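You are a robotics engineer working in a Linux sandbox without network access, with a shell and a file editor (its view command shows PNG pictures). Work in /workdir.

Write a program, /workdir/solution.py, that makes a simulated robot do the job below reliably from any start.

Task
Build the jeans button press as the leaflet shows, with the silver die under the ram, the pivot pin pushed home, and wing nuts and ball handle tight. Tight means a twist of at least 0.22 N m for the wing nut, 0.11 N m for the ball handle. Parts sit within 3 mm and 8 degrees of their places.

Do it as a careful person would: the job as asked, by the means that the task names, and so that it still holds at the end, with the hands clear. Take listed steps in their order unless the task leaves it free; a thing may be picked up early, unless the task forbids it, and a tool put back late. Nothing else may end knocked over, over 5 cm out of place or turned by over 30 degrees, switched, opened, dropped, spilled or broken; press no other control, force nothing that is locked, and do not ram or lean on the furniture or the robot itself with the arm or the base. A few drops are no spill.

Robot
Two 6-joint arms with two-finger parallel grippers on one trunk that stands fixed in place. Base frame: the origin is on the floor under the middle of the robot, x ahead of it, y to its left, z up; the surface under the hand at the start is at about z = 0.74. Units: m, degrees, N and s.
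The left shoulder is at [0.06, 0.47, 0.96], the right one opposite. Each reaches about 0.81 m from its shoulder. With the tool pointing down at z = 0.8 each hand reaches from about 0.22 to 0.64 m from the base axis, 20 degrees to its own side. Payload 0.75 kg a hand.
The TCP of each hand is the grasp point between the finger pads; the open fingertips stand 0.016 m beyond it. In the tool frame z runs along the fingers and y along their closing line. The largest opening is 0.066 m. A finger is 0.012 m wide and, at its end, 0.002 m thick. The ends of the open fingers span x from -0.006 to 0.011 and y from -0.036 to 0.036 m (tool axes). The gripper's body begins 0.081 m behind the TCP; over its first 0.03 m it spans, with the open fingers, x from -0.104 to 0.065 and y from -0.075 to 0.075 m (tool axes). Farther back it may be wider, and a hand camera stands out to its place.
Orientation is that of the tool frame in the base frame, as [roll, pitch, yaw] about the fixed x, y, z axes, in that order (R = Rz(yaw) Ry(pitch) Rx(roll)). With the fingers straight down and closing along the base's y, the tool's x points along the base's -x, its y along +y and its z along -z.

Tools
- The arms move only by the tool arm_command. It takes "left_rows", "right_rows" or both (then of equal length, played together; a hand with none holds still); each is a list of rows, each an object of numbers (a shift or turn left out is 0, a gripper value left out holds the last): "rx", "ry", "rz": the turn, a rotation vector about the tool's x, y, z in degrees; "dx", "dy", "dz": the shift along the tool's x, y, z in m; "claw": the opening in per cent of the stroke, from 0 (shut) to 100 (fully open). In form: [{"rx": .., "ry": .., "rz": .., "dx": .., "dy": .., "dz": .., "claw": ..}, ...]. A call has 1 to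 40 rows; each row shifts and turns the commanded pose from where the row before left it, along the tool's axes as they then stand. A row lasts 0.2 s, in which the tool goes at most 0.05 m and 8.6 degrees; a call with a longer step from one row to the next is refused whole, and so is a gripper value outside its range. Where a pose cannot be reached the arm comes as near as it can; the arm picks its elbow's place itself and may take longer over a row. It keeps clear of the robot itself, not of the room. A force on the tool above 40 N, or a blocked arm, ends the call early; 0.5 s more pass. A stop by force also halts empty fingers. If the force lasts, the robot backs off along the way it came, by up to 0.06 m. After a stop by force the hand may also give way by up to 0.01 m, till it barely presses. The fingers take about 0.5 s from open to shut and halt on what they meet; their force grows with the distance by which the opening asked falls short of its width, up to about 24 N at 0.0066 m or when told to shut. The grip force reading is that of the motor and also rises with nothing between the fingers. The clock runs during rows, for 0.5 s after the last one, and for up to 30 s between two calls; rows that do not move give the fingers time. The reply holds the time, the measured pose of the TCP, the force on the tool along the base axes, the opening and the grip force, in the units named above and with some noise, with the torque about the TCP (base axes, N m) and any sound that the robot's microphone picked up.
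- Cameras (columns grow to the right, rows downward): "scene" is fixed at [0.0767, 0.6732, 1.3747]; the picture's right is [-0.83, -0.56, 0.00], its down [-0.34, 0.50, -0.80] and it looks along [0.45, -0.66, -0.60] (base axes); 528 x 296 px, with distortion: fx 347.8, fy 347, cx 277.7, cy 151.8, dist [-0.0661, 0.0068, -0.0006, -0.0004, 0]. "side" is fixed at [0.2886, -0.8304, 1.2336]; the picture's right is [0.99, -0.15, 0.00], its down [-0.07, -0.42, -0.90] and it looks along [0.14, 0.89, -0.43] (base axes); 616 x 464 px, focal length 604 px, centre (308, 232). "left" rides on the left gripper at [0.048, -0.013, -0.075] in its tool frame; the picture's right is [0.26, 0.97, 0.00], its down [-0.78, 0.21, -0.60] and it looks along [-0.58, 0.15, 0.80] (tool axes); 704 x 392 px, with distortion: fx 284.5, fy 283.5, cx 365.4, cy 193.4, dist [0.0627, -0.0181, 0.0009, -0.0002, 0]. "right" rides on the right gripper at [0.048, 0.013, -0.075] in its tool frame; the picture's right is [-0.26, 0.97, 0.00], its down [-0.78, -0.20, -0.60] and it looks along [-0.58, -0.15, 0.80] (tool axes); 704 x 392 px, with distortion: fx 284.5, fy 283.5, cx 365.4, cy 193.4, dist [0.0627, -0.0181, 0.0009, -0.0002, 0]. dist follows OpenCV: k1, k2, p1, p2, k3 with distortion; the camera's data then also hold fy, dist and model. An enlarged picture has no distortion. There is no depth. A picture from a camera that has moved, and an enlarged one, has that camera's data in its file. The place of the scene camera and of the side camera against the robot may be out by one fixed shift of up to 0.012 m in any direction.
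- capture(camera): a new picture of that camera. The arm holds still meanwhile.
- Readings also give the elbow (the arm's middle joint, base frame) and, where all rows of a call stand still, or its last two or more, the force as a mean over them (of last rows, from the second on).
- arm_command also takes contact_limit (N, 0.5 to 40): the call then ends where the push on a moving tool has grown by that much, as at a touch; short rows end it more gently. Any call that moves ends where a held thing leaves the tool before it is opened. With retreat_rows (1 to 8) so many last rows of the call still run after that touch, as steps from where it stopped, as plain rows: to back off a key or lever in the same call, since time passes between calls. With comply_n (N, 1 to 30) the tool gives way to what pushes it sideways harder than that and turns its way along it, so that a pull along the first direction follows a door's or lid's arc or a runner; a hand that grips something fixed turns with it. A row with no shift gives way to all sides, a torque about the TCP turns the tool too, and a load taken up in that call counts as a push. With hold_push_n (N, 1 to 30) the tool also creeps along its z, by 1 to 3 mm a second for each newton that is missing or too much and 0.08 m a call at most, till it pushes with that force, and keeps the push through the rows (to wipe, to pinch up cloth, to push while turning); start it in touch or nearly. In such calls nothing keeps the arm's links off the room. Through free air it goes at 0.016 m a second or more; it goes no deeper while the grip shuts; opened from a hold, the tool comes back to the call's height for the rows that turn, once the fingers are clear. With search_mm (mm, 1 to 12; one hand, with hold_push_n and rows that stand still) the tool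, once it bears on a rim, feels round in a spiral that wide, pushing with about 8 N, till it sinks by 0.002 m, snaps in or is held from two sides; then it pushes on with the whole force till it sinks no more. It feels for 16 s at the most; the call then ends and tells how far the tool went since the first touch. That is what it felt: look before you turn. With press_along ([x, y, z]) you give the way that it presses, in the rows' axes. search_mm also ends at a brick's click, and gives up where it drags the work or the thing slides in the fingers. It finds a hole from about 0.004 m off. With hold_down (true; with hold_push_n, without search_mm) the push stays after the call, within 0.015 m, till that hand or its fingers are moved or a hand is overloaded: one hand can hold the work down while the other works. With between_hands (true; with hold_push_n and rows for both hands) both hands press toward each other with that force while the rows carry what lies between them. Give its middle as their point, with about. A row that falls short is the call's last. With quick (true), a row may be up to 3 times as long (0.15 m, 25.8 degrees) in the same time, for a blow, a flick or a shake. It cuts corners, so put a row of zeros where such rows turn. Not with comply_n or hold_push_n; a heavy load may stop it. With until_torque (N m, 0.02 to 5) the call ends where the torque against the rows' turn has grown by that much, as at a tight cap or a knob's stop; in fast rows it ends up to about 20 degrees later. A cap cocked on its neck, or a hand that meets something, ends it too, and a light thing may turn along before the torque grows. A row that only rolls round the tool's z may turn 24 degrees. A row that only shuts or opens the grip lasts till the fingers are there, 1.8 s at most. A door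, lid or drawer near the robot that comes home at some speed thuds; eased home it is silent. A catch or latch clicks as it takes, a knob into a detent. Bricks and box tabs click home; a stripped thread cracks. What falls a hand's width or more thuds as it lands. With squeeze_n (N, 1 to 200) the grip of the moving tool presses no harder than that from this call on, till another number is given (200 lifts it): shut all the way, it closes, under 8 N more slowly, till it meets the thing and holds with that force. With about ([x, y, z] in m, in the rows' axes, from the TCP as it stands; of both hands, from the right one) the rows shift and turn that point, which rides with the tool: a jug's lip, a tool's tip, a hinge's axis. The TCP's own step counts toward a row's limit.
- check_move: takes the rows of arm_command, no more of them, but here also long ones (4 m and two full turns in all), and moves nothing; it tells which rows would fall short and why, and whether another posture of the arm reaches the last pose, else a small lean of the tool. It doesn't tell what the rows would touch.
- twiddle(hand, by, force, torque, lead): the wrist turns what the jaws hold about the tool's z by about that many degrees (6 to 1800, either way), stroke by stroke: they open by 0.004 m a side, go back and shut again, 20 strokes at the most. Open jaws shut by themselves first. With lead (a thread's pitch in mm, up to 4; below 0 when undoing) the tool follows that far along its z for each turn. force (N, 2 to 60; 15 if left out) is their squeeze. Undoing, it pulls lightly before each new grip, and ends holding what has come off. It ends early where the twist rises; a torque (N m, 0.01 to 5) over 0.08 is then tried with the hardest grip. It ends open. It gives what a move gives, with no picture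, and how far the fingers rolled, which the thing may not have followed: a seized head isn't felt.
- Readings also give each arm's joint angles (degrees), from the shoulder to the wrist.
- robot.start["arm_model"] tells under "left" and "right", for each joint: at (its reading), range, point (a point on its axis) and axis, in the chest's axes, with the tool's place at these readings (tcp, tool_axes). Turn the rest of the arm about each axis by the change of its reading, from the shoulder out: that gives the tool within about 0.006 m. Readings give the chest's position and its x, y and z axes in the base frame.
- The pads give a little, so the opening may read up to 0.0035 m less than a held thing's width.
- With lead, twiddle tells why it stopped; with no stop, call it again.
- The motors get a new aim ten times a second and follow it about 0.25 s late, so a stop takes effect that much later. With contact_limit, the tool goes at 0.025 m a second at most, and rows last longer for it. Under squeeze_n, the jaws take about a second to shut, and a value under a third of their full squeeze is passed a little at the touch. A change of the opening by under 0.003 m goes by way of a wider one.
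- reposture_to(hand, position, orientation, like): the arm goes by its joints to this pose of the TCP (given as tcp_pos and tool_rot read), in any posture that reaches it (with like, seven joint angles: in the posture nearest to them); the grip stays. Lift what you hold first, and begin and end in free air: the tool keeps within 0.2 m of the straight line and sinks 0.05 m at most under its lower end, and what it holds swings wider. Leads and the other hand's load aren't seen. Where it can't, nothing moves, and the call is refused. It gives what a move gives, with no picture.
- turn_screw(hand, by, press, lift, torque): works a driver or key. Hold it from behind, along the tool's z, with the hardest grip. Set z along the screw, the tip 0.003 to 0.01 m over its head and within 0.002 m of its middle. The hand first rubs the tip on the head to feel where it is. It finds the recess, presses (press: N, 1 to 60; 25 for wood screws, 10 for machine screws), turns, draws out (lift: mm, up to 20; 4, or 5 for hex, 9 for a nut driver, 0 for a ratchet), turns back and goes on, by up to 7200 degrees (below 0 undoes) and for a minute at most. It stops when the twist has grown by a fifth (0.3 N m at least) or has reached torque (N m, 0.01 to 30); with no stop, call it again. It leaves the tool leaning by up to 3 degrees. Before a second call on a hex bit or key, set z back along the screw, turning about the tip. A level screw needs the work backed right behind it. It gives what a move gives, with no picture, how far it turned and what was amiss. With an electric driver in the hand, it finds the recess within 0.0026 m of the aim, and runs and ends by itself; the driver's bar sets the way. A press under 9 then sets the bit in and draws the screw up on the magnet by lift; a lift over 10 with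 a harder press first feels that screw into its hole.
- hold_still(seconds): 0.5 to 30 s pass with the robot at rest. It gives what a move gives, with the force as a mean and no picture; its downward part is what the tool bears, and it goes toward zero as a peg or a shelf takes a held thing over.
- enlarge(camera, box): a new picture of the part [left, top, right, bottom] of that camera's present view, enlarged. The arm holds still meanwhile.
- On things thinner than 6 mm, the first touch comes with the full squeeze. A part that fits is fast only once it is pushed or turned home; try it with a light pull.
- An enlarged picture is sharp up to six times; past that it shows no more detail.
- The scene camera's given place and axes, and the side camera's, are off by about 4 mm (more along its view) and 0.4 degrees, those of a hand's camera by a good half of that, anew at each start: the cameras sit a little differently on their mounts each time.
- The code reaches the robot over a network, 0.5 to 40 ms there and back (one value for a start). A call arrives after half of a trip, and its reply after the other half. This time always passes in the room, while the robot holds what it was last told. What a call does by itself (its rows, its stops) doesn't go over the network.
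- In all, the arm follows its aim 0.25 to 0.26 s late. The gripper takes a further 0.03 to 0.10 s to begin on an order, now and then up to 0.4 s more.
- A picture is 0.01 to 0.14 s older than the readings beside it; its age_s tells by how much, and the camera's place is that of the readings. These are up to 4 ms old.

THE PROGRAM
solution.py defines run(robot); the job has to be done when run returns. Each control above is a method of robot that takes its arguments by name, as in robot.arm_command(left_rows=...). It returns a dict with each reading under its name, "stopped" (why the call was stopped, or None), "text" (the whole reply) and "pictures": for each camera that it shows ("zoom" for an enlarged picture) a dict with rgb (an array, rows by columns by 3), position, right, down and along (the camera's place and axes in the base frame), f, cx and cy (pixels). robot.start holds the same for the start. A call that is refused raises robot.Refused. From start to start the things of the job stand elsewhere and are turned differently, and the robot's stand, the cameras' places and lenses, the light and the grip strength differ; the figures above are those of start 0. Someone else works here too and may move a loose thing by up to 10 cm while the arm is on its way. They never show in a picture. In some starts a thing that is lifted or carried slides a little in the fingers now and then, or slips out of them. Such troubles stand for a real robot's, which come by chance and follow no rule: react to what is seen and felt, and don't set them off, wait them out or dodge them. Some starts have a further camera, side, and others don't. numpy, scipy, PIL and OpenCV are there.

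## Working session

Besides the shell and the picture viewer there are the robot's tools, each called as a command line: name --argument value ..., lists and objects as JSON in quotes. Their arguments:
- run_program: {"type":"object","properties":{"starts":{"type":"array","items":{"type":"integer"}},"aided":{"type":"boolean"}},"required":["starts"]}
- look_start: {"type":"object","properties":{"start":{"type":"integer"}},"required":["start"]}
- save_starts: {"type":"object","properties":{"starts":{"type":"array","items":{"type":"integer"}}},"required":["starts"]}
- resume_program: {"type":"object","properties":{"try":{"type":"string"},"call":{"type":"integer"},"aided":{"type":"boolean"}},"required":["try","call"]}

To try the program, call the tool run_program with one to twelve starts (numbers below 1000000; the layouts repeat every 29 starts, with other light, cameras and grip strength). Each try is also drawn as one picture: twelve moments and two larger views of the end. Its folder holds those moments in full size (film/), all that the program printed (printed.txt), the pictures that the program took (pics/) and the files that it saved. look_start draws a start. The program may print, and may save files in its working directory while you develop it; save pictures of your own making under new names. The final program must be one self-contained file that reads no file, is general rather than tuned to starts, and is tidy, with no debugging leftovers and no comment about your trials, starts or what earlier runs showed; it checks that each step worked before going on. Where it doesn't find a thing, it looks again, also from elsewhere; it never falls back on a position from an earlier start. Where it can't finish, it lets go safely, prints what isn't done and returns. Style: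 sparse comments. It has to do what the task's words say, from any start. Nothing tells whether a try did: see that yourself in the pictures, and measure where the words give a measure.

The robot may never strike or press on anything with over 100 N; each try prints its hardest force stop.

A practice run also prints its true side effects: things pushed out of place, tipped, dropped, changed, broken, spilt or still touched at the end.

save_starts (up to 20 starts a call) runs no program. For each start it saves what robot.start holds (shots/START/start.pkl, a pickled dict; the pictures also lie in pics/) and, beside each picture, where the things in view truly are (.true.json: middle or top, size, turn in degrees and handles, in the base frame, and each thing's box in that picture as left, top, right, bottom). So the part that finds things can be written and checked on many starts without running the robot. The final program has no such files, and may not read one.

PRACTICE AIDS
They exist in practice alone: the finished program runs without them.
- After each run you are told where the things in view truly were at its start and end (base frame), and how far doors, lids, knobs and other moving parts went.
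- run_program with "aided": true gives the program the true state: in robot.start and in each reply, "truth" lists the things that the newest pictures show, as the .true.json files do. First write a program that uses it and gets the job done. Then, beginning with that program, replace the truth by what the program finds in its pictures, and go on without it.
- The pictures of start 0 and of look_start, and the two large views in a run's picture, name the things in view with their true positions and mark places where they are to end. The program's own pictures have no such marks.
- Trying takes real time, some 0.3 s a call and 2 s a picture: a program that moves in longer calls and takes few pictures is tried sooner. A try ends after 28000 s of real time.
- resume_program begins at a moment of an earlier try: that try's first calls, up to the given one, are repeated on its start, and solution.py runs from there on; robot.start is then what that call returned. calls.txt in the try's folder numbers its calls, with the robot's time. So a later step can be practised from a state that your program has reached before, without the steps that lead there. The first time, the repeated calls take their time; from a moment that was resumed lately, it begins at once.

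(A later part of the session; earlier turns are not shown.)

```bash
cd /workdir; cat src/job.py
```

```text
PARK = (0.24, 0.52, 1.05)
TIGHT = {'wing nut': 0.22, 'ball': 0.11}
LOOSE = ('lever', 'pin', 'ball')


class Seat:
    """Where a part belongs on its target (mm), how deep it goes past the rim, and how far off it still finds its way in."""

    def __init__(self, kind, target, place, depth, capture, short=0.0, lead=(0, 0, 0), R=None):
        self.kind, self.target, self.local = kind, target, at(np.eye(4), *place, R)
        self.depth, self.capture, self.short, self.lead = depth / 1000, capture / 1000, short / 1000, np.divide(lead, 1000)
        self.twist = {'frame': 0.4, 'lever': 1.0}.get(kind, 6) * DEG
        self.slant = {'frame': 1.0, 'ram': 1.2, 'lever': 1.5, 'pin': 1.5}.get(kind, 2.5) * DEG

    @property
    def P(self):
        return self.target.T @ self.local

    @property
    def way(self):
        return -self.P[:3, 2]

    def judge(self, stance, space):
        """What it costs that a threaded part cannot be turned far from this stance."""
        return 0.3 * (10 - len(arc(space, stance.T, stance.q, stance.P, stance.opening, 10))) if self.kind in TIGHT else 0.0

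    def station(self, P):
        spins, out = 1 if SPINS.get(self.kind) == 1 else 24, P[:3, 2]
        return Station(shifted(P, out * self.short), out * (self.depth - self.short + 0.012), spins, 0.003, seat=self.judge)


class Builder:
    def __init__(self, robot):
        self.robot = robot
        self.arms = [Arm(robot, side) for side in ('left', 'right')]
        self.scene = scene = Scene()
        base, frame, lever = scene.base, scene.frame, scene.parts[10]
        self.seats = (
            [Seat('frame', base, (5, 13, 20), 19, 1.3)]
            + [Seat('washer', base, (x, 13, 29.9), 9.1, 1.6, 4.5) for x in (-80, 90)]
            + [Seat('wing nut', base, (x, 13, 31.9), 7.1, 1.4, 5.5) for x in (-80, 90)]
            + [Seat('silver die', frame, (-30, 0, 0.5), 9.4, 1.2), Seat('brass die', base, (-45, -35, 10.6), 9.4, 1.2),
               Seat('black die', base, (15, -35, 10.6), 9.4, 1.2), Seat('spring', frame, (-30.2, 0, 109), 6, 1.8),
               Seat('ram', frame, (-30.2, 0, 62), 73, 1.8), Seat('lever', frame, (-40.2, 0, 148.2), 21.8, 0.9, lead=(68, 0, 0)),
               Seat('pin', frame, (28, 17.6, 158.2), 31, 1.4, 7, R=rot([math.pi / 2, 0, 0])), Seat('ball', lever, (-72, 0, 7.7), 8.3, 1.4, 6.7)])

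    def space(self, arm, *but):
        return Space(self.scene, arm, self.scene.points(*but))

    def go(self, arm, q):
        part, G = arm.held or (None, None)
        space = self.space(arm, part)
        if not arm.in_step:
            arm.resync()
        path = arm.heavy and space.carry(arm.q, q, arm.hold, G) or space.route(arm.q, q, arm.width, part and (part.shape, G))
        if path is None:
            stash(noway=(arm.side, arm.q, q, arm.width, part and (part.kind, G)), errors=arm.errors, parts=[(p.kind, p.T) for p in self.scene.things(part)])
            raise Setback('no free way')
        note('go', arm.side, len(path), np.degrees(q))
        arm.parked = False
        arm.drive(path, pace=0.025 if part else 0.04, corners=len(path) < 12)
        if np.abs(arm.q - q).max() > 4 * DEG:
            note('  MISS', (arm.tool[:3, 3] - arm.fk(q)[:3, 3]) * 1e3, np.degrees(arm.q - q))

    def parking(self, arm):
        return arm.ik(pose(tool_axes(0.3 * arm.sign, 0), np.multiply(PARK, (1, arm.sign, 1))))

    def use(self, arm):
        for other in self.arms:
            if other is not arm and not other.parked:
                self.go(other, self.parking(other))
                other.parked = True

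    def blockers(self, part, eye, T):
        found, ray = [], apply(T, part.shape.middle) - eye
        for other in self.scene.things(part):
            share = np.clip((other.centre - eye) @ ray / (ray @ ray), 0, 1)
            if np.linalg.norm(other.centre - eye - share * ray) < other.shape.radius + part.shape.radius:
                found.append((other.shape, other.T, -0.0002))
        return found

    def refit(self, part, views, prior, reach=0.004, **options):
        views = [view for view in views if view]
        T, share, count = fit_shape(views, part.shape, part.T, prior, reach, self.blockers(part, views[0].T[:3, 3], part.T), **options)
        pivot = options.get('pivot', part.shape.middle)
        note('  fit', part.kind, (apply(T, pivot) - apply(part.T, pivot)) * 1e3, np.degrees(rotvec(T[:3, :3] @ part.T[:3, :3].T)), share, count)
        stash(kind=part.kind, T0=part.T, T=T, views=[(v.T, v.n) for v in views])
        return T, share, count

    def widest(self, arm, poses, least, *but):
        """The widest useful opening that is free at these poses."""
        space = self.space(arm, *but)
        need = min([0.004] + [space.gap(T, least) - 0.0003 for T in poses])
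        for opening in np.minimum(least + np.array([0.014, 0.009, 0.004]), STROKE):
            if min(space.gap(T, opening) for T in poses) > need:
                return opening
        return least

    def pick(self, part, stance):
        hold, arm = stance.hold, stance.hold.arm
        self.use(arm)
        self.go(arm, stance.q_entry)
        opening = self.widest(arm, [between(stance.T, stance.entry, k / 2) for k in range(3)], stance.opening, part)
        arm.jaws(opening)
        offset = inv(part.T) @ stance.P
        view = arm.zoom(apply(part.T, part.shape.corners))
        part.T, share, count = self.refit(part, [view], leeway((3, 3, 0.4), (0.3, 0.3, 8)))
        if share < 0.45:
            raise Setback('the %s is not where it was' % part.kind)
        if part.kind not in SPINS:
            part.T = matched(part.T, stance.P @ inv(offset))
        P = part.T @ offset
        T = P @ inv(hold.G)
        self.reach(arm, T, hold.entry)
        arm.jaws(0)
        note('  width', arm.width * 1e3, 'of', hold.width * 1e3, 'off', apply(inv(T), arm.tool[:3, 3]) * 1e3)
        if not hold.width - 0.005 < arm.width < hold.width + 0.003:
            raise Setback('missed the ' + part.kind)
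        lying = part.T if part.kind == 'lever' else matched(part.T, P)
        slip = apply(inv(arm.tool) @ lying, hold.centre) - apply(hold.G, hold.centre)
        arm.held, arm.hold = (part, shifted(hold.G, slip * (1, 0, 1))), hold
        if arm.heavy:
            arm.drive([arm.turned_to(arm.q[:3] - (0, 0, k * 0.02), arm.tool[:3, :3], arm.q) for k in range(1, 6)], free=False)
        else:
            arm.slide(shifted(arm.tool, stance.rise), pace=0.008)
        self.gauge(arm)

    def reach(self, arm, T, entry):
        """Brings the open fingers round a part."""
        for back, pace in ((entry - 0.014, 0.012), (0.014, 0.008), (0.002, 0.005)):
            arm.slide(shifted(T, -T[:3, 2] * back), pace=pace)
            note('   reach', apply(inv(shifted(T, -T[:3, 2] * back)), arm.tool[:3, 3]) * 1e3)
            if back > 0.01 and not arm.settle(shifted(T, -T[:3, 2] * back), 0.0035):
                raise Setback('something is in the way')
        arm.settle(T)

    def gauge(self, arm):
        """Measures how the part sits in the fingers."""
        (part, G), centre = arm.held, arm.hold.centre
        view = arm.zoom(apply(arm.tool @ G, part.shape.corners), 0.008)
        axes, blockers = view.tool[:3, :3], self.blockers(part, view.T[:3, 3], view.tool @ G)
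        prior = leeway((1, 0.3, 0.7), (1, 1.5, 1), axes)
        if len(edge_points(view, part.shape, view.tool @ G, blockers, 260)[0]) < 0.7 * len(edge_points(view, part.shape, view.tool @ G, (), 260)[0]):
            note('  gauge: hidden')
            return

        def tried(pivot, x, z, spin=0):
            start = shifted(turned(view.tool @ G @ pose(rot_z(spin * DEG)), apply(view.tool @ G, centre), axes[:, 1] * pivot * DEG), axes @ (x, 0, z) / 1000)
            T, share, _ = fit_shape([view], part.shape, start, prior, 0.003, blockers, pivot=centre)
            return share - 0.008 * abs(pivot) ** 0.8 - 0.01 * math.hypot(x, z), share, T

        fits = [tried(pivot, 0, 0, spin) for pivot in (0, -8, 8) for spin in range(0, 60, 6 if part.kind == 'pin' else 60)]
        if max(fit[1] for fit in fits) < 0.6:
            fits += [tried(*start) for start in itertools.product(range(-36, 37, 9), (-5, 0, 5), (-5, 0, 5, 10))]
        _, share, part.T = max(fits, key=lambda fit: fit[0])
        T0 = view.tool @ G
        note('  gauge', part.kind, (apply(part.T, centre) - apply(T0, centre)) @ axes * 1e3, np.degrees(rotvec(part.T[:3, :3] @ T0[:3, :3].T)) @ axes, share, len(fits))
        stash(kind=part.kind, T0=T0, T=part.T, views=[(view.T, view.n)])
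        if share < 0.35:
            raise Setback('the %s cannot be made out in the fingers' % part.kind)
        arm.held = part, inv(view.tool) @ part.T

    def aim(self, arm, target, point):
        """Measures where the press and the target on it lie as this arm sees them."""
        views = [view for view in (arm.look(), arm.zoom([point], 0.03)) if view]
        base, held = self.scene.base, [(arm.held[0].shape, views[0].tool @ arm.held[1], 0.0005)] if arm.held else []
        built = [base] + [part for part in self.scene.parts if part.built]
        shape = joined([(part.shape, inv(base.T) @ part.T) for part in built if part.kind not in LOOSE and part.kind != 'wing nut'])
        pivot, held = apply(inv(base.T), point), held + [(part.shape, part.T, 0.001) for part in built if part.kind in LOOSE and part is not target]
        T = fit_shape(views[:1], shape, base.T, leeway((3, 3, 0.7), (0.2, 0.2, 2)), 0.007, held, 500, pivot)[0]
        T, share, count = fit_shape(views, shape, T, leeway((1, 1, 0.7), (0.2, 0.2, 1)), 0.0015, held, 500, pivot)
        change = T @ inv(base.T)
        note('  aim', (apply(change, point) - point) * 1e3, np.degrees(rotvec(change[:3, :3])), share, count)
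        for part in built:
            part.T = change @ part.T
        others = held + [(part.shape, part.T, -0.0002) for part in built if part is not target and part.kind not in LOOSE]
        pivot = apply(inv(target.T), point)
        if target.kind == 'lever':
            T, share, count = self.fit_lever(views, others, pivot)
        else:
            T, share, count = fit_shape(views, target.shape, target.T, leeway(0.4, (0.15, 0.15, 0.4)), 0.001, others, 500, pivot)
        note('  aim', target.kind, (apply(T, pivot) - point) * 1e3, np.degrees(rotvec(T[:3, :3] @ target.T[:3, :3].T)), share, count)
        stash(kind=target.kind, T0=target.T, T=T, views=[(v.T, v.n) for v in views])
        target.T = T

    def fit_lever(self, views, blockers, pivot):
        """The lever's pose in the fork, where it has some play."""
        P, fits = self.seats[10].P, []
        prior, hole = leeway(3, (1, 1.5, 1.5), P[:3, :3]), apply(P, self.seats[10].lead + (0, 0, 0.01))
        for yaw, pitch, along in itertools.product((0, -1.7, 1.7), (0, -1.5, 1.5), (0, -3, 3)):
            start = turned(at(P, along, 0, 0), hole, P[:3, :3] @ np.radians([0, pitch, yaw]))
            fits.append(fit_shape(views, SHAPES['lever'], start, prior, 0.003, blockers, 400, pivot, P))
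        return max(fits, key=lambda fit: fit[1])

    def hover(self, arm, T, way):
        """Brings the tool to a little before T, so that it comes on from there."""
        gap = (T[:3, 3] - arm.tool[:3, 3]) @ way
        if arm.heavy:
            if gap < 0.008:
                arm.drive([arm.turned_to(arm.q[:3] - (0, 0, (0.013 - gap) / Chain.FORE), arm.tool[:3, :3], arm.q)])
            return
        if gap < 0.011:
            arm.slide(shifted(arm.tool, way * (gap - 0.016)), pace=0.006)
        arm.slide(shifted(T, -way * 0.009), pace=0.004)

    def probe(self, arm, seat, P):
        """Feeds the held part toward P, its pose at the rim; returns whether it went in, and where it met the rim."""
        way, G = seat.way, arm.held[1]
        T, point = P @ inv(G), apply(G, seat.lead)
        self.hover(arm, T, way)
        side = np.linalg.svd([way])[2][1:]
        stalls, fixes, met, trace = 0, 0, None, []
        for _ in range(45):
            shift, turn = arm.miss(T, point)
            swing = arm.levers(point)[:3, 1]
            line = unit(swing) if unit(swing) @ way > 0.8 else way
            gap = shift @ way
            aside = shift - line * gap / (line @ way)
            trace.append('%.1f/%.1f' % (np.linalg.norm(aside) * 1e3, gap * 1e3))
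            if stalls < 3 and (gap > -0.001 or met is None):
                met = way * gap - shift
            if gap < -0.0025 or stalls > 8:
                break
            askew = abs(turn @ way) > seat.twist or np.linalg.norm(turn - way * (turn @ way)) > seat.slant
            care = weights(0.3, 0.5 * seat.slant / DEG, line, 2.5, 0.6 * seat.twist / DEG)
            if gap > 0.0015 and fixes < 14 and (askew or np.linalg.norm(aside) > 0.0006 + 0.1 * max(gap - 0.004, 0)):
                arm.nudge(aside + line * min(gap - 0.004, 0), turn, point, care)
                fixes += 1
                trace[-1] += 'T'
                continue
            push = np.eye(6)[1] * 0.0018 / np.linalg.norm(swing)
            if stalls > 2:
                sway = 0.002 * np.array([math.cos(2.4 * stalls), math.sin(2.4 * stalls)]) @ side + shift - way * gap
                J = arm.levers(point)[:3] * (1, line is way, line is way, 1, 1, 0)
                change = J.T @ np.linalg.solve(J @ J.T + 1e-3 * np.eye(3), sway + way * 0.0018 * (line is way))
                arm.step(change + push * (line is not way), False)
                trace[-1] += 'W'
            elif line is way:
                arm.nudge(aside * (gap > 0) + way * 0.0018, turn * (gap > 0), point, care, gap > 0.003)
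            else:
                arm.step(push, gap > 0.003, 0.7)
            gain = gap - arm.miss(T, point)[0] @ way
            stalls = stalls + 1 if stalls > 2 or (gap < 0.0025 and gain < 0.0004) else 0
        note('  probe', ' '.join(trace), 'met', met * 1e3, 'turn', np.degrees(turn))
        return gap < -0.0025 or (seat.kind in TIGHT and gap < -0.0004 and np.linalg.norm(shift - way * gap) < 0.001), met

    def feed(self, arm, seat):
        """Feeds the held part in past the rim, trying nearby places till it goes in; returns its pose when home."""
        way = seat.way
        side = np.linalg.svd([way])[2][1:]
        spots = np.stack(np.meshgrid(*[np.arange(-12, 13) * 0.0003] * 2), -1).reshape(-1, 2)
        chance = (1 + np.sum(spots ** 2, 1) / 0.001 ** 2) ** -2.5

        def caught(at):
            return np.exp(-(np.linalg.norm(spots - at, axis=-1) / seat.capture) ** 4)

        for attempt in range(8):
            self.gauge(arm)
            self.aim(arm, seat.target, apply(seat.P, seat.lead) - way * seat.depth)
            P = seat.P if SPINS.get(seat.kind) == 1 else matched(seat.P, arm.tool @ arm.held[1])
            offset = spots[np.argmax(caught(spots[:, None]) @ chance)] @ side
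            inside, met = self.probe(arm, seat, shifted(P, offset - way * seat.depth))
            if inside:
                return shifted(P, (offset + met) / 2)
            chance *= 1 - 0.8 * caught(side @ (offset + met))
            self.hover(arm, shifted(P, -way * (seat.depth + 0.004)) @ inv(arm.held[1]), way)
        raise Setback('the %s does not go in' % seat.kind)

    def press(self, arm, P, way, lead=(0, 0, 0), beyond=0.0015):
        """Moves the held part on toward P till it is there or stuck; returns how far it is short."""
        T, point, stalls, trace = P @ inv(arm.held[1]), apply(arm.held[1], lead), 0, []
        for _ in range(45):
            shift, turn = arm.miss(T, point)
            gap = shift @ way
            trace.append('%.1f/%.1f' % (np.linalg.norm(shift - way * gap) * 1e3, gap * 1e3))
            if gap < 0.0005 - beyond or stalls > 2 - (gap < 0.0015):
                break
            arm.nudge(0.5 * (shift - way * gap) + way * np.clip(0.6 * gap, 0.0018, 0.005), 0.5 * turn, point, weights(0.5, 1, way, 0.7, 2), False, 0.75)
            stalls = stalls + 1 if gap - arm.miss(T, point)[0] @ way < 0.0004 else 0
        note('  press', ' '.join(trace), 'turn', np.degrees(turn))
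        return gap

    def release(self, arm, opening):
        part, G = arm.held
        T = arm.tool
        part.T, arm.held = T @ G, None
        arm.jaws(opening)
        note('  let go', (arm.tool[:3, 3] - T[:3, 3]) * 1e3)
        arm.slide(shifted(T, -T[:3, 2] * arm.hold.entry), pace=0.012)

    def put_down(self, part, stance):
        hold, arm = stance.hold, stance.hold.arm
        self.go(arm, stance.q_over)
        self.gauge(arm)
        G = arm.held[1]
        P = stance.P if part.kind in SPINS else matched(stance.P, arm.tool @ G)
        self.hover(arm, P @ inv(G), -UP)
        self.press(arm, P, -UP, hold.centre, 0.001)
        self.release(arm, stance.opening)
        part.T = P
        part.T = self.refit(part, [arm.zoom(apply(P, part.shape.corners))], leeway((3, 3, 0.4), (0.3, 0.3, 8)))[0]

    def fetch(self, part, seat):
        """Brings the part to just before its seat; returns the stance there."""
        for _ in range(5):
            pick, put, last = plan_transfer(self.scene, self.arms, part, seat.station(seat.P))
            self.pick(part, pick)
            if last:
                self.go(put.hold.arm, put.q_over)
                return put
            self.put_down(part, put)
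        raise Setback('no way to bring the %s to its place' % part.kind)

    def stage(self):
        """Moves parts out from where the press will stand in the way of the hands."""
        goals = {self.scene.base: self.scene.base.T}
        for part, seat in zip(self.scene.parts, self.seats):
            P = goals[seat.target] @ seat.local
            if len(goals) > 1 and part.T is not None:
                coming = np.vstack([apply(T, other.shape.skin) for other, T in goals.items()][1:])
                move = plan_transfer(self.scene, self.arms, part, seat.station(P), coming)
                if move:
                    note('=== staging', part.kind)
                    self.pick(part, move[0])
                    self.put_down(part, move[1])
            goals[part] = P

    def insert(self, part, seat):
        put = self.fetch(part, seat)
        arm = put.hold.arm
        P = self.feed(arm, seat)
        if part.kind in TIGHT:
            self.start_thread(arm, P, put.opening)
        else:
            self.press(arm, shifted(P, -seat.way * seat.short), seat.way, seat.lead, 0 if seat.short else 0.0015)
        held = arm.tool @ arm.held[1]
        self.release(arm, put.opening)
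        part.T = seat.P if SPINS.get(part.kind) == 1 else matched(seat.P, held)
        if part.kind in TIGHT or part.kind == 'pin':
            part.T = shifted(part.T, -seat.way * seat.short)
        view = arm.zoom(apply(part.T, part.shape.corners), 0.01)
        part.T, share, count = self.refit(part, [view], leeway(1, (1, 1, 3)), 0.003)
        part.built = True
        tell(part.kind)

    def start_thread(self, arm, P, opening):
        """Turns the held part on its stud as far as the arm can, with a light push."""
        part, G = arm.held
        now = arm.tool @ G
        S = matched(shifted(P, UP * (now[2, 3] - P[2, 3] - 0.001)), now)
        path = arc(self.space(arm, part), S @ inv(G), arm.q, S, opening, 24)
        note('  start thread', len(path) * 6)
        if path:
            arm.drive(path, pace=0.014, free=False)

    def enter(self, part, seat, orbit, spin):
        """Brings the open fingers round a part that is on its stud."""
        arm = orbit.hold.arm
        self.use(arm)
        T = orbit.pose(self.axis(part, seat), spin)
        self.go(arm, arm.solve(shifted(T, -T[:3, 2] * 0.035), orbit.joints(self.axis(part, seat), spin))[0])
        arm.jaws(SPREAD)
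        self.aim(arm, self.scene.base, part.centre)
        self.watch(arm, part, seat, 0.008 if part.kind == 'ball' else 0.005)
        self.reach(arm, orbit.pose(self.axis(part, seat), spin), 0.035)

    def leave(self, arm):
        arm.slide(shifted(arm.tool, -arm.tool[:3, 2] * 0.035), pace=0.012)

    def axis(self, part, seat):
        return pose(seat.P[:3, :3], part.T[:3, 3])

    def wings(self, part, seat):
        M = inv(seat.P) @ part.T
        return math.atan2(M[1, 0], M[0, 0]) if part.kind in SPINS else None

    def watch(self, arm, part, seat, reach=0.005):
        """Measures a part on its stud."""
        start = part.T
        view = arm.zoom(apply(start, part.shape.corners), 0.012)
        blockers, prior = self.blockers(part, view.T[:3, 3], start), leeway((2, 2, 0.7), (0.4, 0.4, 12))
        fits = [fit_shape([view], part.shape, start, prior, reach, blockers)]
        if fits[0][1] < 0.62 and part.kind in SPINS:
            fits += [fit_shape([view], part.shape, start @ pose(rot_z(spin * DEG)), prior, reach, blockers) for spin in range(15, 180, 15)]
        T, share, count = max(fits, key=lambda fit: fit[1])
        note('  watch', (T[:3, 3] - start[:3, 3]) * 1e3, 'off', (T[:3, 3] - seat.P[:3, 3]) * 1e3, 'spin', math.degrees(rotvec(T[:3, :3] @ start[:3, :3].T)[2]), share, count, len(fits))
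        stash(kind=part.kind, T0=start, T=T, views=[(view.T, view.n)])
        if share < 0.3:
            raise Setback('the %s is not on its stud' % part.kind)
        part.T = matched(pose(seat.P[:3, :3], T[:3, 3]), T)

    def screw(self, part, seat):
        """Runs a part down its stud stroke by stroke, and tightens it."""
        choices = orbits([self.space(arm, part) for arm in self.arms], part.kind, seat.P)
        orbit, firm, idle = None, False, {arm: [0.08] for arm in self.arms}
        for count in range(80):
            before, (orbit, start) = orbit, best_stroke(choices, orbit, self.wings(part, seat), firm)
            arm = orbit.hold.arm
            if orbit is not before:
                if before:
                    self.leave(before.hold.arm)
                note('orbit', arm.side, orbit.hold.pitch / DEG, orbit.hold.flip, (orbit.high - orbit.low) / DEG, orbit.price)
                self.enter(part, seat, orbit, start)
                spin, start = start, max(orbit.stroke(self.wings(part, seat), firm)[0], orbit.low)
            last = self.axis(part, seat)
            arm.drive(orbit.way(last, spin, start), pace=0.03)
            self.watch(arm, part, seat)
            S = self.axis(part, seat)
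            arm.settle(orbit.pose(S, start), 0.0013, tries=4)
            arm.jaws(0, 200 if firm or part.kind == 'ball' else 8)
            width = arm.width
            if not orbit.hold.width - 0.004 < width < 0.036:
                raise Setback('missed the ' + part.kind)
            friction = np.median(idle[arm][-7:])
            goal = friction + 1.7 * TIGHT[part.kind]
            if firm:
                spin, twist = self.tighten(orbit, S, start, goal)
            else:
                spin, twist = self.run_down(orbit, S, start, (last - S)[:3, 3] * (1, 1, 0))
            note('  stroke', count, 'firm' if firm else '', 'from', (orbit.high - start) / DEG, 'by', (start - spin) / DEG, 'width', width * 1e3, arm.width * 1e3, 'twist %.2f' % twist,
                 '(%.2f)' % arm.torque[2], 'friction %.2f' % friction, 'miss', arm.miss(orbit.pose(S, spin), (0.003, 0, 0.012))[0] * 1e3, 'skew', (last - S)[:3, 3] * 1e3)
            arm.jaws(SPREAD)
            part.T = expected = part.T @ pose(rot_z(spin - start))
            self.watch(arm, part, seat)
            tell(part.kind)
            if firm and twist >= goal:
                return self.leave(arm)
            behind = (rotvec(part.T[:3, :3] @ expected[:3, :3].T)[2] + 1.2) % math.pi - 1.2 if part.kind in SPINS else 0
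            firm = twist > friction + 0.11 or behind > 40 * DEG
            if not firm:
                idle[arm].append(twist)
        raise Setback('the %s does not get tight' % part.kind)

    def run_down(self, orbit, S, start, skew):
        """One quick stroke, at whose end the arm sees the axis shifted by skew; returns the spin and the twist at its end."""
        arm = orbit.hold.arm
        try:
            arm.drive(orbit.way(S, start, orbit.low, skew), pace=0.02, free=False, until_torque=0.15)
        except Halted:
            arm.resync()
            M = inv(S) @ arm.tool @ orbit.hold.G
            return start + wrap(math.atan2(M[1, 0], M[0, 0]) - start + 1.5) - 1.5, 1.0
        return orbit.low, arm.twist

    def tighten(self, orbit, S, spin, goal):
        """One slow stroke that ends at the twist asked for, or where the fingers begin to slip off."""
        arm, twists, width = orbit.hold.arm, [0.0], 0.0
        while spin > orbit.low and len(twists) < (30 if max(twists[-3:]) > 0.16 else 12):
            before, spin = orbit.joints(S, spin), spin - 3 * DEG
            q = orbit.joints(S, spin)
            low, high = arm.band(q)
            arm._order(q + np.where(q > before, high, low))
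            twists.append(arm.twist)
            width = max(width, arm.width)
            if min(twists[-2:]) >= goal or arm.width < width - 0.0007:
                break
        note('  twists', ' '.join('%.2f' % t for t in twists[1:]))
        return spin, min(twists[-2:])

    def push_home(self, pin, seat):
        """Squeezes the pin's head toward the far cheek of the fork, which puts no load on the press."""
        frame = self.scene.frame
        short = np.clip((seat.P[:3, 3] - pin.T[:3, 3]) @ seat.way, 0, 0.012)
        arm, local, q = plan_pinch([self.space(arm, pin) for arm in self.arms], frame.T, short)
        self.use(arm)
        self.go(arm, q)
        arm.jaws(STROKE)
        self.aim(arm, frame, apply(frame.T, local[:3, 3]))
        self.reach(arm, frame.T @ local, 0.04)
        for opening in (0.054, 0.048, 0.042):
            arm.jaws(opening)
        width = arm.width
        arm.jaws(0.056)
        self.leave(arm)
        note('  pinch', width * 1e3)
        pin.T = matched(seat.P, pin.T)
        tell('pin', 'lever')
        if not 0.0445 < width < 0.0478:
            raise Setback('the pin is not home')
```

```bash
cd /workdir; cat src/scene.py src/fit.py
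```

```text
X, Y, Z = (1, 0, 0), (0, 1, 0), (0, 0, 1)
# Where a part is gripped: centre, closing axis, width, how far the fingertips reach past the centre (mm), and a price.
GRIPS = {
    'frame': [((28, 0, 134), X, 27.4, 13, 0), ((22, 0, 134), Y, 26, 13, 0.4)],
    'washer': [((0, 0, 1), Y, 18, 3.5, 0), ((0, 0, 1), Y, 18, 0.5, 3)],
    'wing nut': [((0, 0, 12.5), X, 33.6, 5, 0), ((0, 0, 7), Y, 14, 3, 0), ((0, 0, 7), (1, 2, 0), 14, 3, 2), ((0, 0, 7), (-1, 2, 0), 14, 3, 2)],
    'silver die': [((0, 0, 19.5), Y, 22, 5, 0)],
    'brass die': [((0, 0, 19.5), Y, 18, 5, 0)],
    'black die': [((0, 0, 19.5), Y, 18, 5, 0)],
    'spring': [((0, 0, 17), Y, 18.4, 5, 0)],
    'ram': [((0, 0, 80), Y, 22, 6, 0)],
    'lever': [((10, 0, 12), Y, 11.6, 5.5, 0), ((10, 0, 9.3), Z, 18.6, 3, 1)],
    'pin': [((0, 0, 41), Y, 17, 4.5, 0)],
    'ball': [((0, 0, 21.5), Y, 32, 7, 0)],
}
# The ways a part can rest on the table, as turns about its x and y (degrees).
RESTS = {
    'frame': [(0, 0), (85, 0), (-85, 0)],
    'washer': [(0, 0)],
    'wing nut': [(0, 0), (121, 0), (180, 0)],
    'silver die': [(0, 0), (0, 90), (0, 180)],
    'brass die': [(0, 0), (0, 90), (0, 180)],
    'black die': [(0, 0), (0, 90), (0, 180)],
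    'spring': [(0, 0), (0, 90)],
    'ram': [(0, 0), (0, 86), (0, 180)],
    'lever': [(0, 0), (90, 0), (-90, 0)],
    'pin': [(90, 0), (180, 0)],
    'ball': [(0, 0), (0, 69), (0, 180)],
}
# The ways a part may be put down between two grips, and their prices.
PAUSES = {
    'frame': [((0, 0), 0)], 'washer': [((0, 0), 3)], 'wing nut': [((0, 0), 0), ((121, 0), 3), ((22, 0), 2)],
    'silver die': [((0, 0), 1), ((0, 90), 1)], 'brass die': [((0, 0), 1), ((0, 90), 1)], 'black die': [((0, 0), 1), ((0, 90), 1)],
    'spring': [((0, 0), 0), ((0, 90), 2)], 'ram': [((0, 86), 0)], 'lever': [((0, 0), 0), ((90, 0), 2), ((-90, 0), 2)],
    'pin': [((90, 0), 0)], 'ball': [((0, 0), 0), ((0, 69), 3)],
}
# Patches of the board (cm from its middle), in each of which the freest spot is a place to put things down.
CELLS = (((-17, -14, -11), (-8, -4, 0, 4), (7, 9, 11), (13, 15)),
         ((-29, -26, -23), (-20, -17, -14), (-11, -8, -5), (-2, 0, 2), (5, 8, 11), (14, 17, 20), (23, 26, 29)))
SPINS = {'frame': 1, 'lever': 1, 'wing nut': 2}
LIFT = 0.03


def lattice(centre, half, step, z=BOARD_Z):
    xs, ys = (np.arange(-h, h + step / 2, step) + c for c, h in zip(centre, np.broadcast_to(half, 2)))
    return np.stack(np.meshgrid(xs, ys, z, indexing='ij'), -1).reshape(-1, 3)


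class Part:
    def __init__(self, kind, T=None):
        self.kind, self.shape, self.T = kind, SHAPES[kind], T
        self.built = self.doubtful = False
        self.failed = []

    @property
    def centre(self):
        return apply(self.T, self.shape.middle)


class Scene:
    def __init__(self):
        self.board, self.holders, self.base = Part('board'), Part('holders'), Part('base')
        self.parts = [Part(kind) for kind in ('frame', 'washer', 'washer', 'wing nut', 'wing nut', 'silver die', 'brass die',
                                              'black die', 'spring', 'ram', 'lever', 'pin', 'ball')]
        self.frame = self.parts[0]

    def things(self, *but):
        return [p for p in [self.holders, self.base] + self.parts if p.T is not None and p not in but]

    def points(self, *but):
        P = np.vstack([apply(p.T, p.shape.skin) for p in self.things(*but)])
        return P[P[:, 2] > BOARD_Z + 0.001]

    def hidden(self, point, eye):
        return any(p.shape.hides(apply(inv(p.T), [point]), apply(inv(p.T), eye))[0] for p in self.things())

    def level(self, P, rim=0.0):
        on_board = np.all(np.abs(P[..., :2] - self.board.T[:2, 3]) < np.add((0.21, 0.34), rim), -1)
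        return np.where(on_board, BOARD_Z, TABLE_Z)

    def support(self, P):
        """The height of what a thing at these places would lie on."""
        z = self.level(P)
        for part in [self.holders, self.base] + [self.frame] * self.frame.built:
            local = np.abs(apply(inv(part.T), P)[..., None, :2] - part.shape.decks[:, :2]) < part.shape.decks[:, 2:4]
            z = np.maximum(z, (local.all(-1) * (part.T[2, 3] + part.shape.decks[:, 4])).max(-1))
        return z

    def lattice(self, centre, half, step):
        places = lattice(centre, half, step)
        places[:, 2] = self.support(places)
        return places

    def room(self, P):
        """The least gap between these points and the table, the leaflet behind the board, and the robot's stand."""
        leaflet = self.board.T[0, 3] + 0.222 + 0.45 * (P[:, 2] - TABLE_Z) - P[:, 0]
        return min((P[:, 2] - self.level(P, 0.002)).min(), leaflet.min(), np.maximum(P[:, 0] - 0.205, P[:, 2] - 0.86).min())

    def rest(self, kind, way, yaw, place, lean=True):
        """The pose of a part that rests with its middle over this place; over an edge it leans."""
        shape, R = SHAPES[kind], rot_z(yaw) @ rot(np.radians([*way, 0]))
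        x, y = np.asarray(place)[:2] - (R @ shape.middle)[:2]
        T = pose(R, [x, y, self.support(np.r_[place[:2], BOARD_Z]) - (shape.corners @ R[2]).min()])
        if lean and kind in MASS:
            P, centre = apply(T, shape.skin), apply(T, MASS[kind][1])
            P = P[P[:, 2] < P[:, 2].min() + 0.001]
            if np.ptp(self.support(P)) > 0.001:
                A = np.column_stack([np.ones(len(P)), np.cross(P - centre, UP)[:, :2]])
                rise, a, b = linprog([1, 0, 0], -A, P[:, 2] - self.support(P), bounds=[(None, None), (-0.2, 0.2), (-0.2, 0.2)]).x
                T = shifted(turned(T, np.r_[centre[:2], P[:, 2].min()], (a, b, 0)), UP * rise)
        return T


class Space:
    """The free room for one arm, among the given points."""

    def __init__(self, scene, arm, points):
        self.scene, self.arm, self.points = scene, arm, points
        self.high = points[points[:, 2] > 0.82]
        self.palm = palm(-arm.sign)

    def gap(self, T, opening, held=None):
        local = apply(inv(T), self.points)
        local = local[(np.abs(local - (-0.02, 0, -0.11)) < (0.115, 0.1, 0.155)).all(1)]
        gap = 0.025
        for shape, spare, near in ((fingers(round(opening * 1000)), 0, (local[:, 2] > -0.1) & (np.abs(local[:, 0]) < 0.055)),
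                                   (self.palm, 0.005, local[:, 2] < -0.045)):
            gap = min(gap, self.scene.room(apply(T, shape.corners)) - spare)
            if near.any():
                gap = min(gap, shape.gap(local[near]).min() - spare)
        if held is not None:
            gap = min(gap, self.gap_of(held[0], T @ held[1]))
        return gap

    def gap_of(self, shape, T, table=True):
        local = apply(inv(T), self.points)
        local = local[np.abs(local - shape.middle).max(1) < shape.radius + 0.02]
        return min(self.scene.room(apply(T, shape.corners)) if table else 1, shape.gap(local).min() if len(local) else 1)

    def forearm(self, q):
        elbow, wrist = apply(self.arm.stand, self.arm.chain.frames(q)[2][2:4])
        if not len(self.high):
            return 1.0
        share = np.clip((self.high - elbow) @ (wrist - elbow) / 0.09, 0, 1)
        return np.linalg.norm(self.high - elbow - share[:, None] * (wrist - elbow), axis=1).min() - 0.045

    def route(self, start, goal, opening, held=None, margin=0.018):
        """Joint waypoints that keep clear of everything, or None."""
        arm = self.arm

        def gap(q):
            return min(self.gap(arm.fk(q), opening, held), self.forearm(q))

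        ends = [(arm.fk(q), min(gap(q), 0.004) - 0.0015) for q in (start, goal)]

        def free(q):
            T = arm.fk(q)
            need = min([margin] + [least + 7 * margin * np.linalg.norm(T[:3, 3] - E[:3, 3]) for E, least in ends])
            return T[0, 3] > 0.17 and T[1, 3] * arm.sign > -0.36 and gap(q) >= need

        def clear(a, b):
            count = 2 + int(np.abs(b - a) @ (0.7, 0.7, 0.5, 0.25, 0.25, 0.12) / 0.012)
            return all(free(a + (b - a) * k / count) for k in sorted(range(1, count + 1), key=lambda k: -(k & -k)))

        def exits(q):
            T, found = arm.fk(q), []
            ways = [UP, -T[:3, 2]] + [unit(v * (1, 1, 0)) for v in (-T[:3, 2], T[:3, 3] - self.scene.base.centre)]
            for far, way in [(0, UP)] + list(itertools.product((0.04, 0.09), ways)):
                out = arm.ik(shifted(T, way * far), q)
                if out is None or np.abs(out - q).max() > 0.7 or (far and not clear(q, out)):
                    continue
                path = [out] if far else []
                found.append((far, path))
                for k in range(1, 5):
                    higher = out - np.radians([0, 7, 0, 0, 0, 0])
                    if not clear(out, higher):
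                        break
                    out = higher
                    found.append((far + 0.06 * k + 0.01, path + [out]))
            return found

        if clear(start, goal):
            return [goal]
        pairs = sorted(itertools.product(exits(start), exits(goal)), key=lambda p: p[0][0] + p[1][0])
        for (_, out), (_, home) in pairs[:60] + pairs[60::5]:
            if clear((out or [start])[-1], (home or [goal])[-1]):
                return out + home[::-1] + [goal]
        return self.route(start, goal, opening, held, margin / 2) if margin > 0.005 else None

    def carry(self, start, goal, hold, G):
        """Joint waypoints that bear the frame upright and spare the shoulder, or None."""
        arm, held = self.arm, ('frame', G)
        A, B = arm.fk(start), arm.fk(goal)
        M = B[:3, :3] @ A[:3, :3].T
        yaw = math.atan2(M[1, 0] - M[0, 1], M[0, 0] + M[1, 1])
        ends = [(T, min(self.gap(T, hold.width, (SHAPES['frame'], G)), 0.004) - 0.002) for T in (A, B)]

        def follow(lift, turn):
            up = np.array([0, 0, -lift * DEG])
            limbs, path = [start[:3], start[:3] + up, goal[:3] + up, goal[:3]], [start]
            for leg in range(3):
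                count = 1 + int(max(np.abs(limbs[leg + 1] - limbs[leg]).max() / 0.03, (leg == 1) * abs(turn) / 0.07))
                for share in np.arange(1, count + 1) / count:
                    done = np.clip(leg - 1 + share, 0, 1)
                    R = rot_z(turn * done) @ between(A, pose(rot_z(-yaw)) @ B, done)[:3, :3]
                    q = arm.turned_to(limbs[leg] + (limbs[leg + 1] - limbs[leg]) * share, R, path[-1])
                    if q is None or np.abs(q - path[-1]).max() > 0.35:
                        return None
                    if q[1] < min(start[1] - 0.005, path[-1][1] - 1e-6) and arm.toil(q, held) > 0.97:
                        return None
                    path.append(q)
            return path[1:] if np.abs(path[-1] - goal).max() < 0.01 else None

        def free(q, margin):
            T = arm.fk(q)
            need = min([margin] + [least + 12 * margin * np.linalg.norm(T[:3, 3] - E[:3, 3]) for E, least in ends])
            return min(self.gap(T, hold.width, (SHAPES['frame'], G)), self.forearm(q)) >= need

        paths = [follow(lift, turn) for lift in (0, 4, 8, 12, 17, 23) for turn in (yaw, yaw - math.copysign(2 * math.pi, yaw))]
        return next((path for margin in (0.024, 0.012) for path in paths[2:] + paths[:2] if path and all(free(q, margin) for q in path)), None)


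def edge_points(view, shape, T, blockers, count):
    """The shape's visible edges: points in the world, their pixels, and unit normals in the picture."""
    eye = view.T[:3, 3]
    P, along = shape.outline(apply(inv(T), eye), count * (8 if shape.radius > 0.06 else 1))
    P, along = apply(T, P), along @ T[:3, :3].T
    px = view.project(P)
    keep = view.inside(px, 3) & ((P - eye) @ view.T[:3, 2] > 0.02)
    keep &= np.diff(np.floor(np.cumsum(keep) * min(1, count / (keep.sum() + 1e-9))), prepend=0) > 0
    for other, place, grow in [(shape, T, -0.0002)] + list(blockers) + view.blockers:
        if keep.any():
            back = inv(place)
            keep[keep] = ~other.hides(apply(back, P[keep]), apply(back, eye), grow)
    P, px = P[keep], px[keep]
    d = view.project(P + along[keep] * 1e-4) - px
    return P, px, d[:, ::-1] * [1, -1] / (np.linalg.norm(d, axis=1, keepdims=True) + 1e-9)


def edges_near(view, px, normal, reach, most=4):
    """Offsets along each normal at which the picture has an edge, and how clear these edges are."""
    coarse = max(1.0, reach / 14)
    step = 0.7 * coarse
    offsets = np.arange(-int(reach / step) - 2, int(reach / step) + 3) * step
    line = px[:, None] + offsets[:, None] * normal[:, None]
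    side = (normal[:, ::-1] * [1, -1])[:, None] * 1.6 * coarse
    img = view.blurred(0.7 * coarse)
    one, two, three = (sample(img, line + k * side) for k in (-1, 0, 1))
    mean = (one + two + three) / 3
    level = np.sqrt(mean[:, 1:-1].mean(2) / 120 + 0.15)
    across = np.linalg.norm(mean[:, 2:] - mean[:, :-2], axis=2) / level
    slant = np.linalg.norm(one - three, axis=2)[:, 1:-1] * (step / 1.6 / coarse) / level
    lo, mid, hi = across[:, :-2], across[:, 1:-1], across[:, 2:]
    clear = mid ** 2 / (mid ** 2 + 12 ** 2 + 12 * slant[:, 1:-1] ** 2) * ((mid > lo) & (mid >= hi))
    where = offsets[2:-2] + step * np.clip(0.5 * (lo - hi) / np.minimum(lo - 2 * mid + hi, -1e-6), -0.5, 0.5)
    clear = clear * view.inside(line[:, 2:-2], 1) * (0.5 + 0.5 * mid / (mid.max(1, keepdims=True) + 1e-6))
    best = np.argsort(-clear, axis=1)[:, :most]
    return np.take_along_axis(where, best, 1), np.take_along_axis(clear, best, 1)


def leeway(shift, turn, axes=np.eye(3)):
    """Information matrix of a pose known to so many mm and degrees along the given axes."""
    B = np.kron(np.eye(2), axes)
    return B @ np.diag(1 / np.r_[np.broadcast_to(shift, 3) * 1e-3, np.radians(np.broadcast_to(turn, 3))] ** 2) @ B.T


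def fit_shape(views, shape, T, prior, reach=0.004, blockers=(), count=260, pivot=None, expected=None):
    """Moves T till the shape's edges lie on those in the pictures.

    Returns the pose, the share of the edges that were found, and how many were in view.
    """
    pivot = shape.middle if pivot is None else np.asarray(pivot, float)
    expected = T if expected is None else expected
    share, total = 0.0, 0
    for span in (reach, reach * 0.6, max(reach * 0.25, 0.0006), 0.0005):
        centre = apply(T, pivot)
        rows = []
        for view in views:
            P, px, normal = edge_points(view, shape, T, blockers, count)
            if len(P) < 4:
                continue
            slope = np.column_stack([np.sum((view.project(P + e * 1e-5) - px) * normal, 1) for e in np.eye(3)]) * 1e5
            width = max(span * view.f[0] / np.linalg.norm(centre - view.T[:3, 3]), 2.0)
            rows.append((np.hstack([slope, np.cross(P - centre, slope)]), *edges_near(view, px, normal, width * 1.3),
                         np.full(len(P), width), np.full(len(P), max(0.7, 0.00015 * np.linalg.norm(slope, axis=1).mean()))))
        if not rows:
            return T, 0.0, 0
        J, where, clear, width, floor = (np.concatenate(column) for column in zip(*rows))
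        off = np.r_[centre - apply(expected, pivot), rotvec(T[:3, :3] @ expected[:3, :3].T)]
        x = np.zeros(6)
        for part in (0.6, 0.5, 0.4, 0.3, 0.25, 0.2):
            sigma = np.maximum(width * part, floor)
            miss = where - (J @ x)[:, None]
            like = clear * np.exp(-0.5 * (miss / sigma[:, None]) ** 2)
            like /= like.sum(1, keepdims=True) + 0.15
            w = like.sum(1) / (2.5 * floor * np.sqrt(sigma / floor)) ** 2
            pull = np.sum(like * miss, 1) / (like.sum(1) + 1e-9)
            x += np.linalg.solve((J.T * w) @ J + prior, J.T @ (w * pull) - prior @ (off + x))
        R = rot(x[3:])
        T = pose(R, centre + x[:3] - R @ centre) @ T
        miss = (where - (J @ x)[:, None]) / (1.6 * floor[:, None])
        share, total = float(np.mean(np.max(np.minimum(clear * 1.6, 1) * np.exp(-0.5 * miss ** 2), 1))), len(J)
    return T, share, total
```

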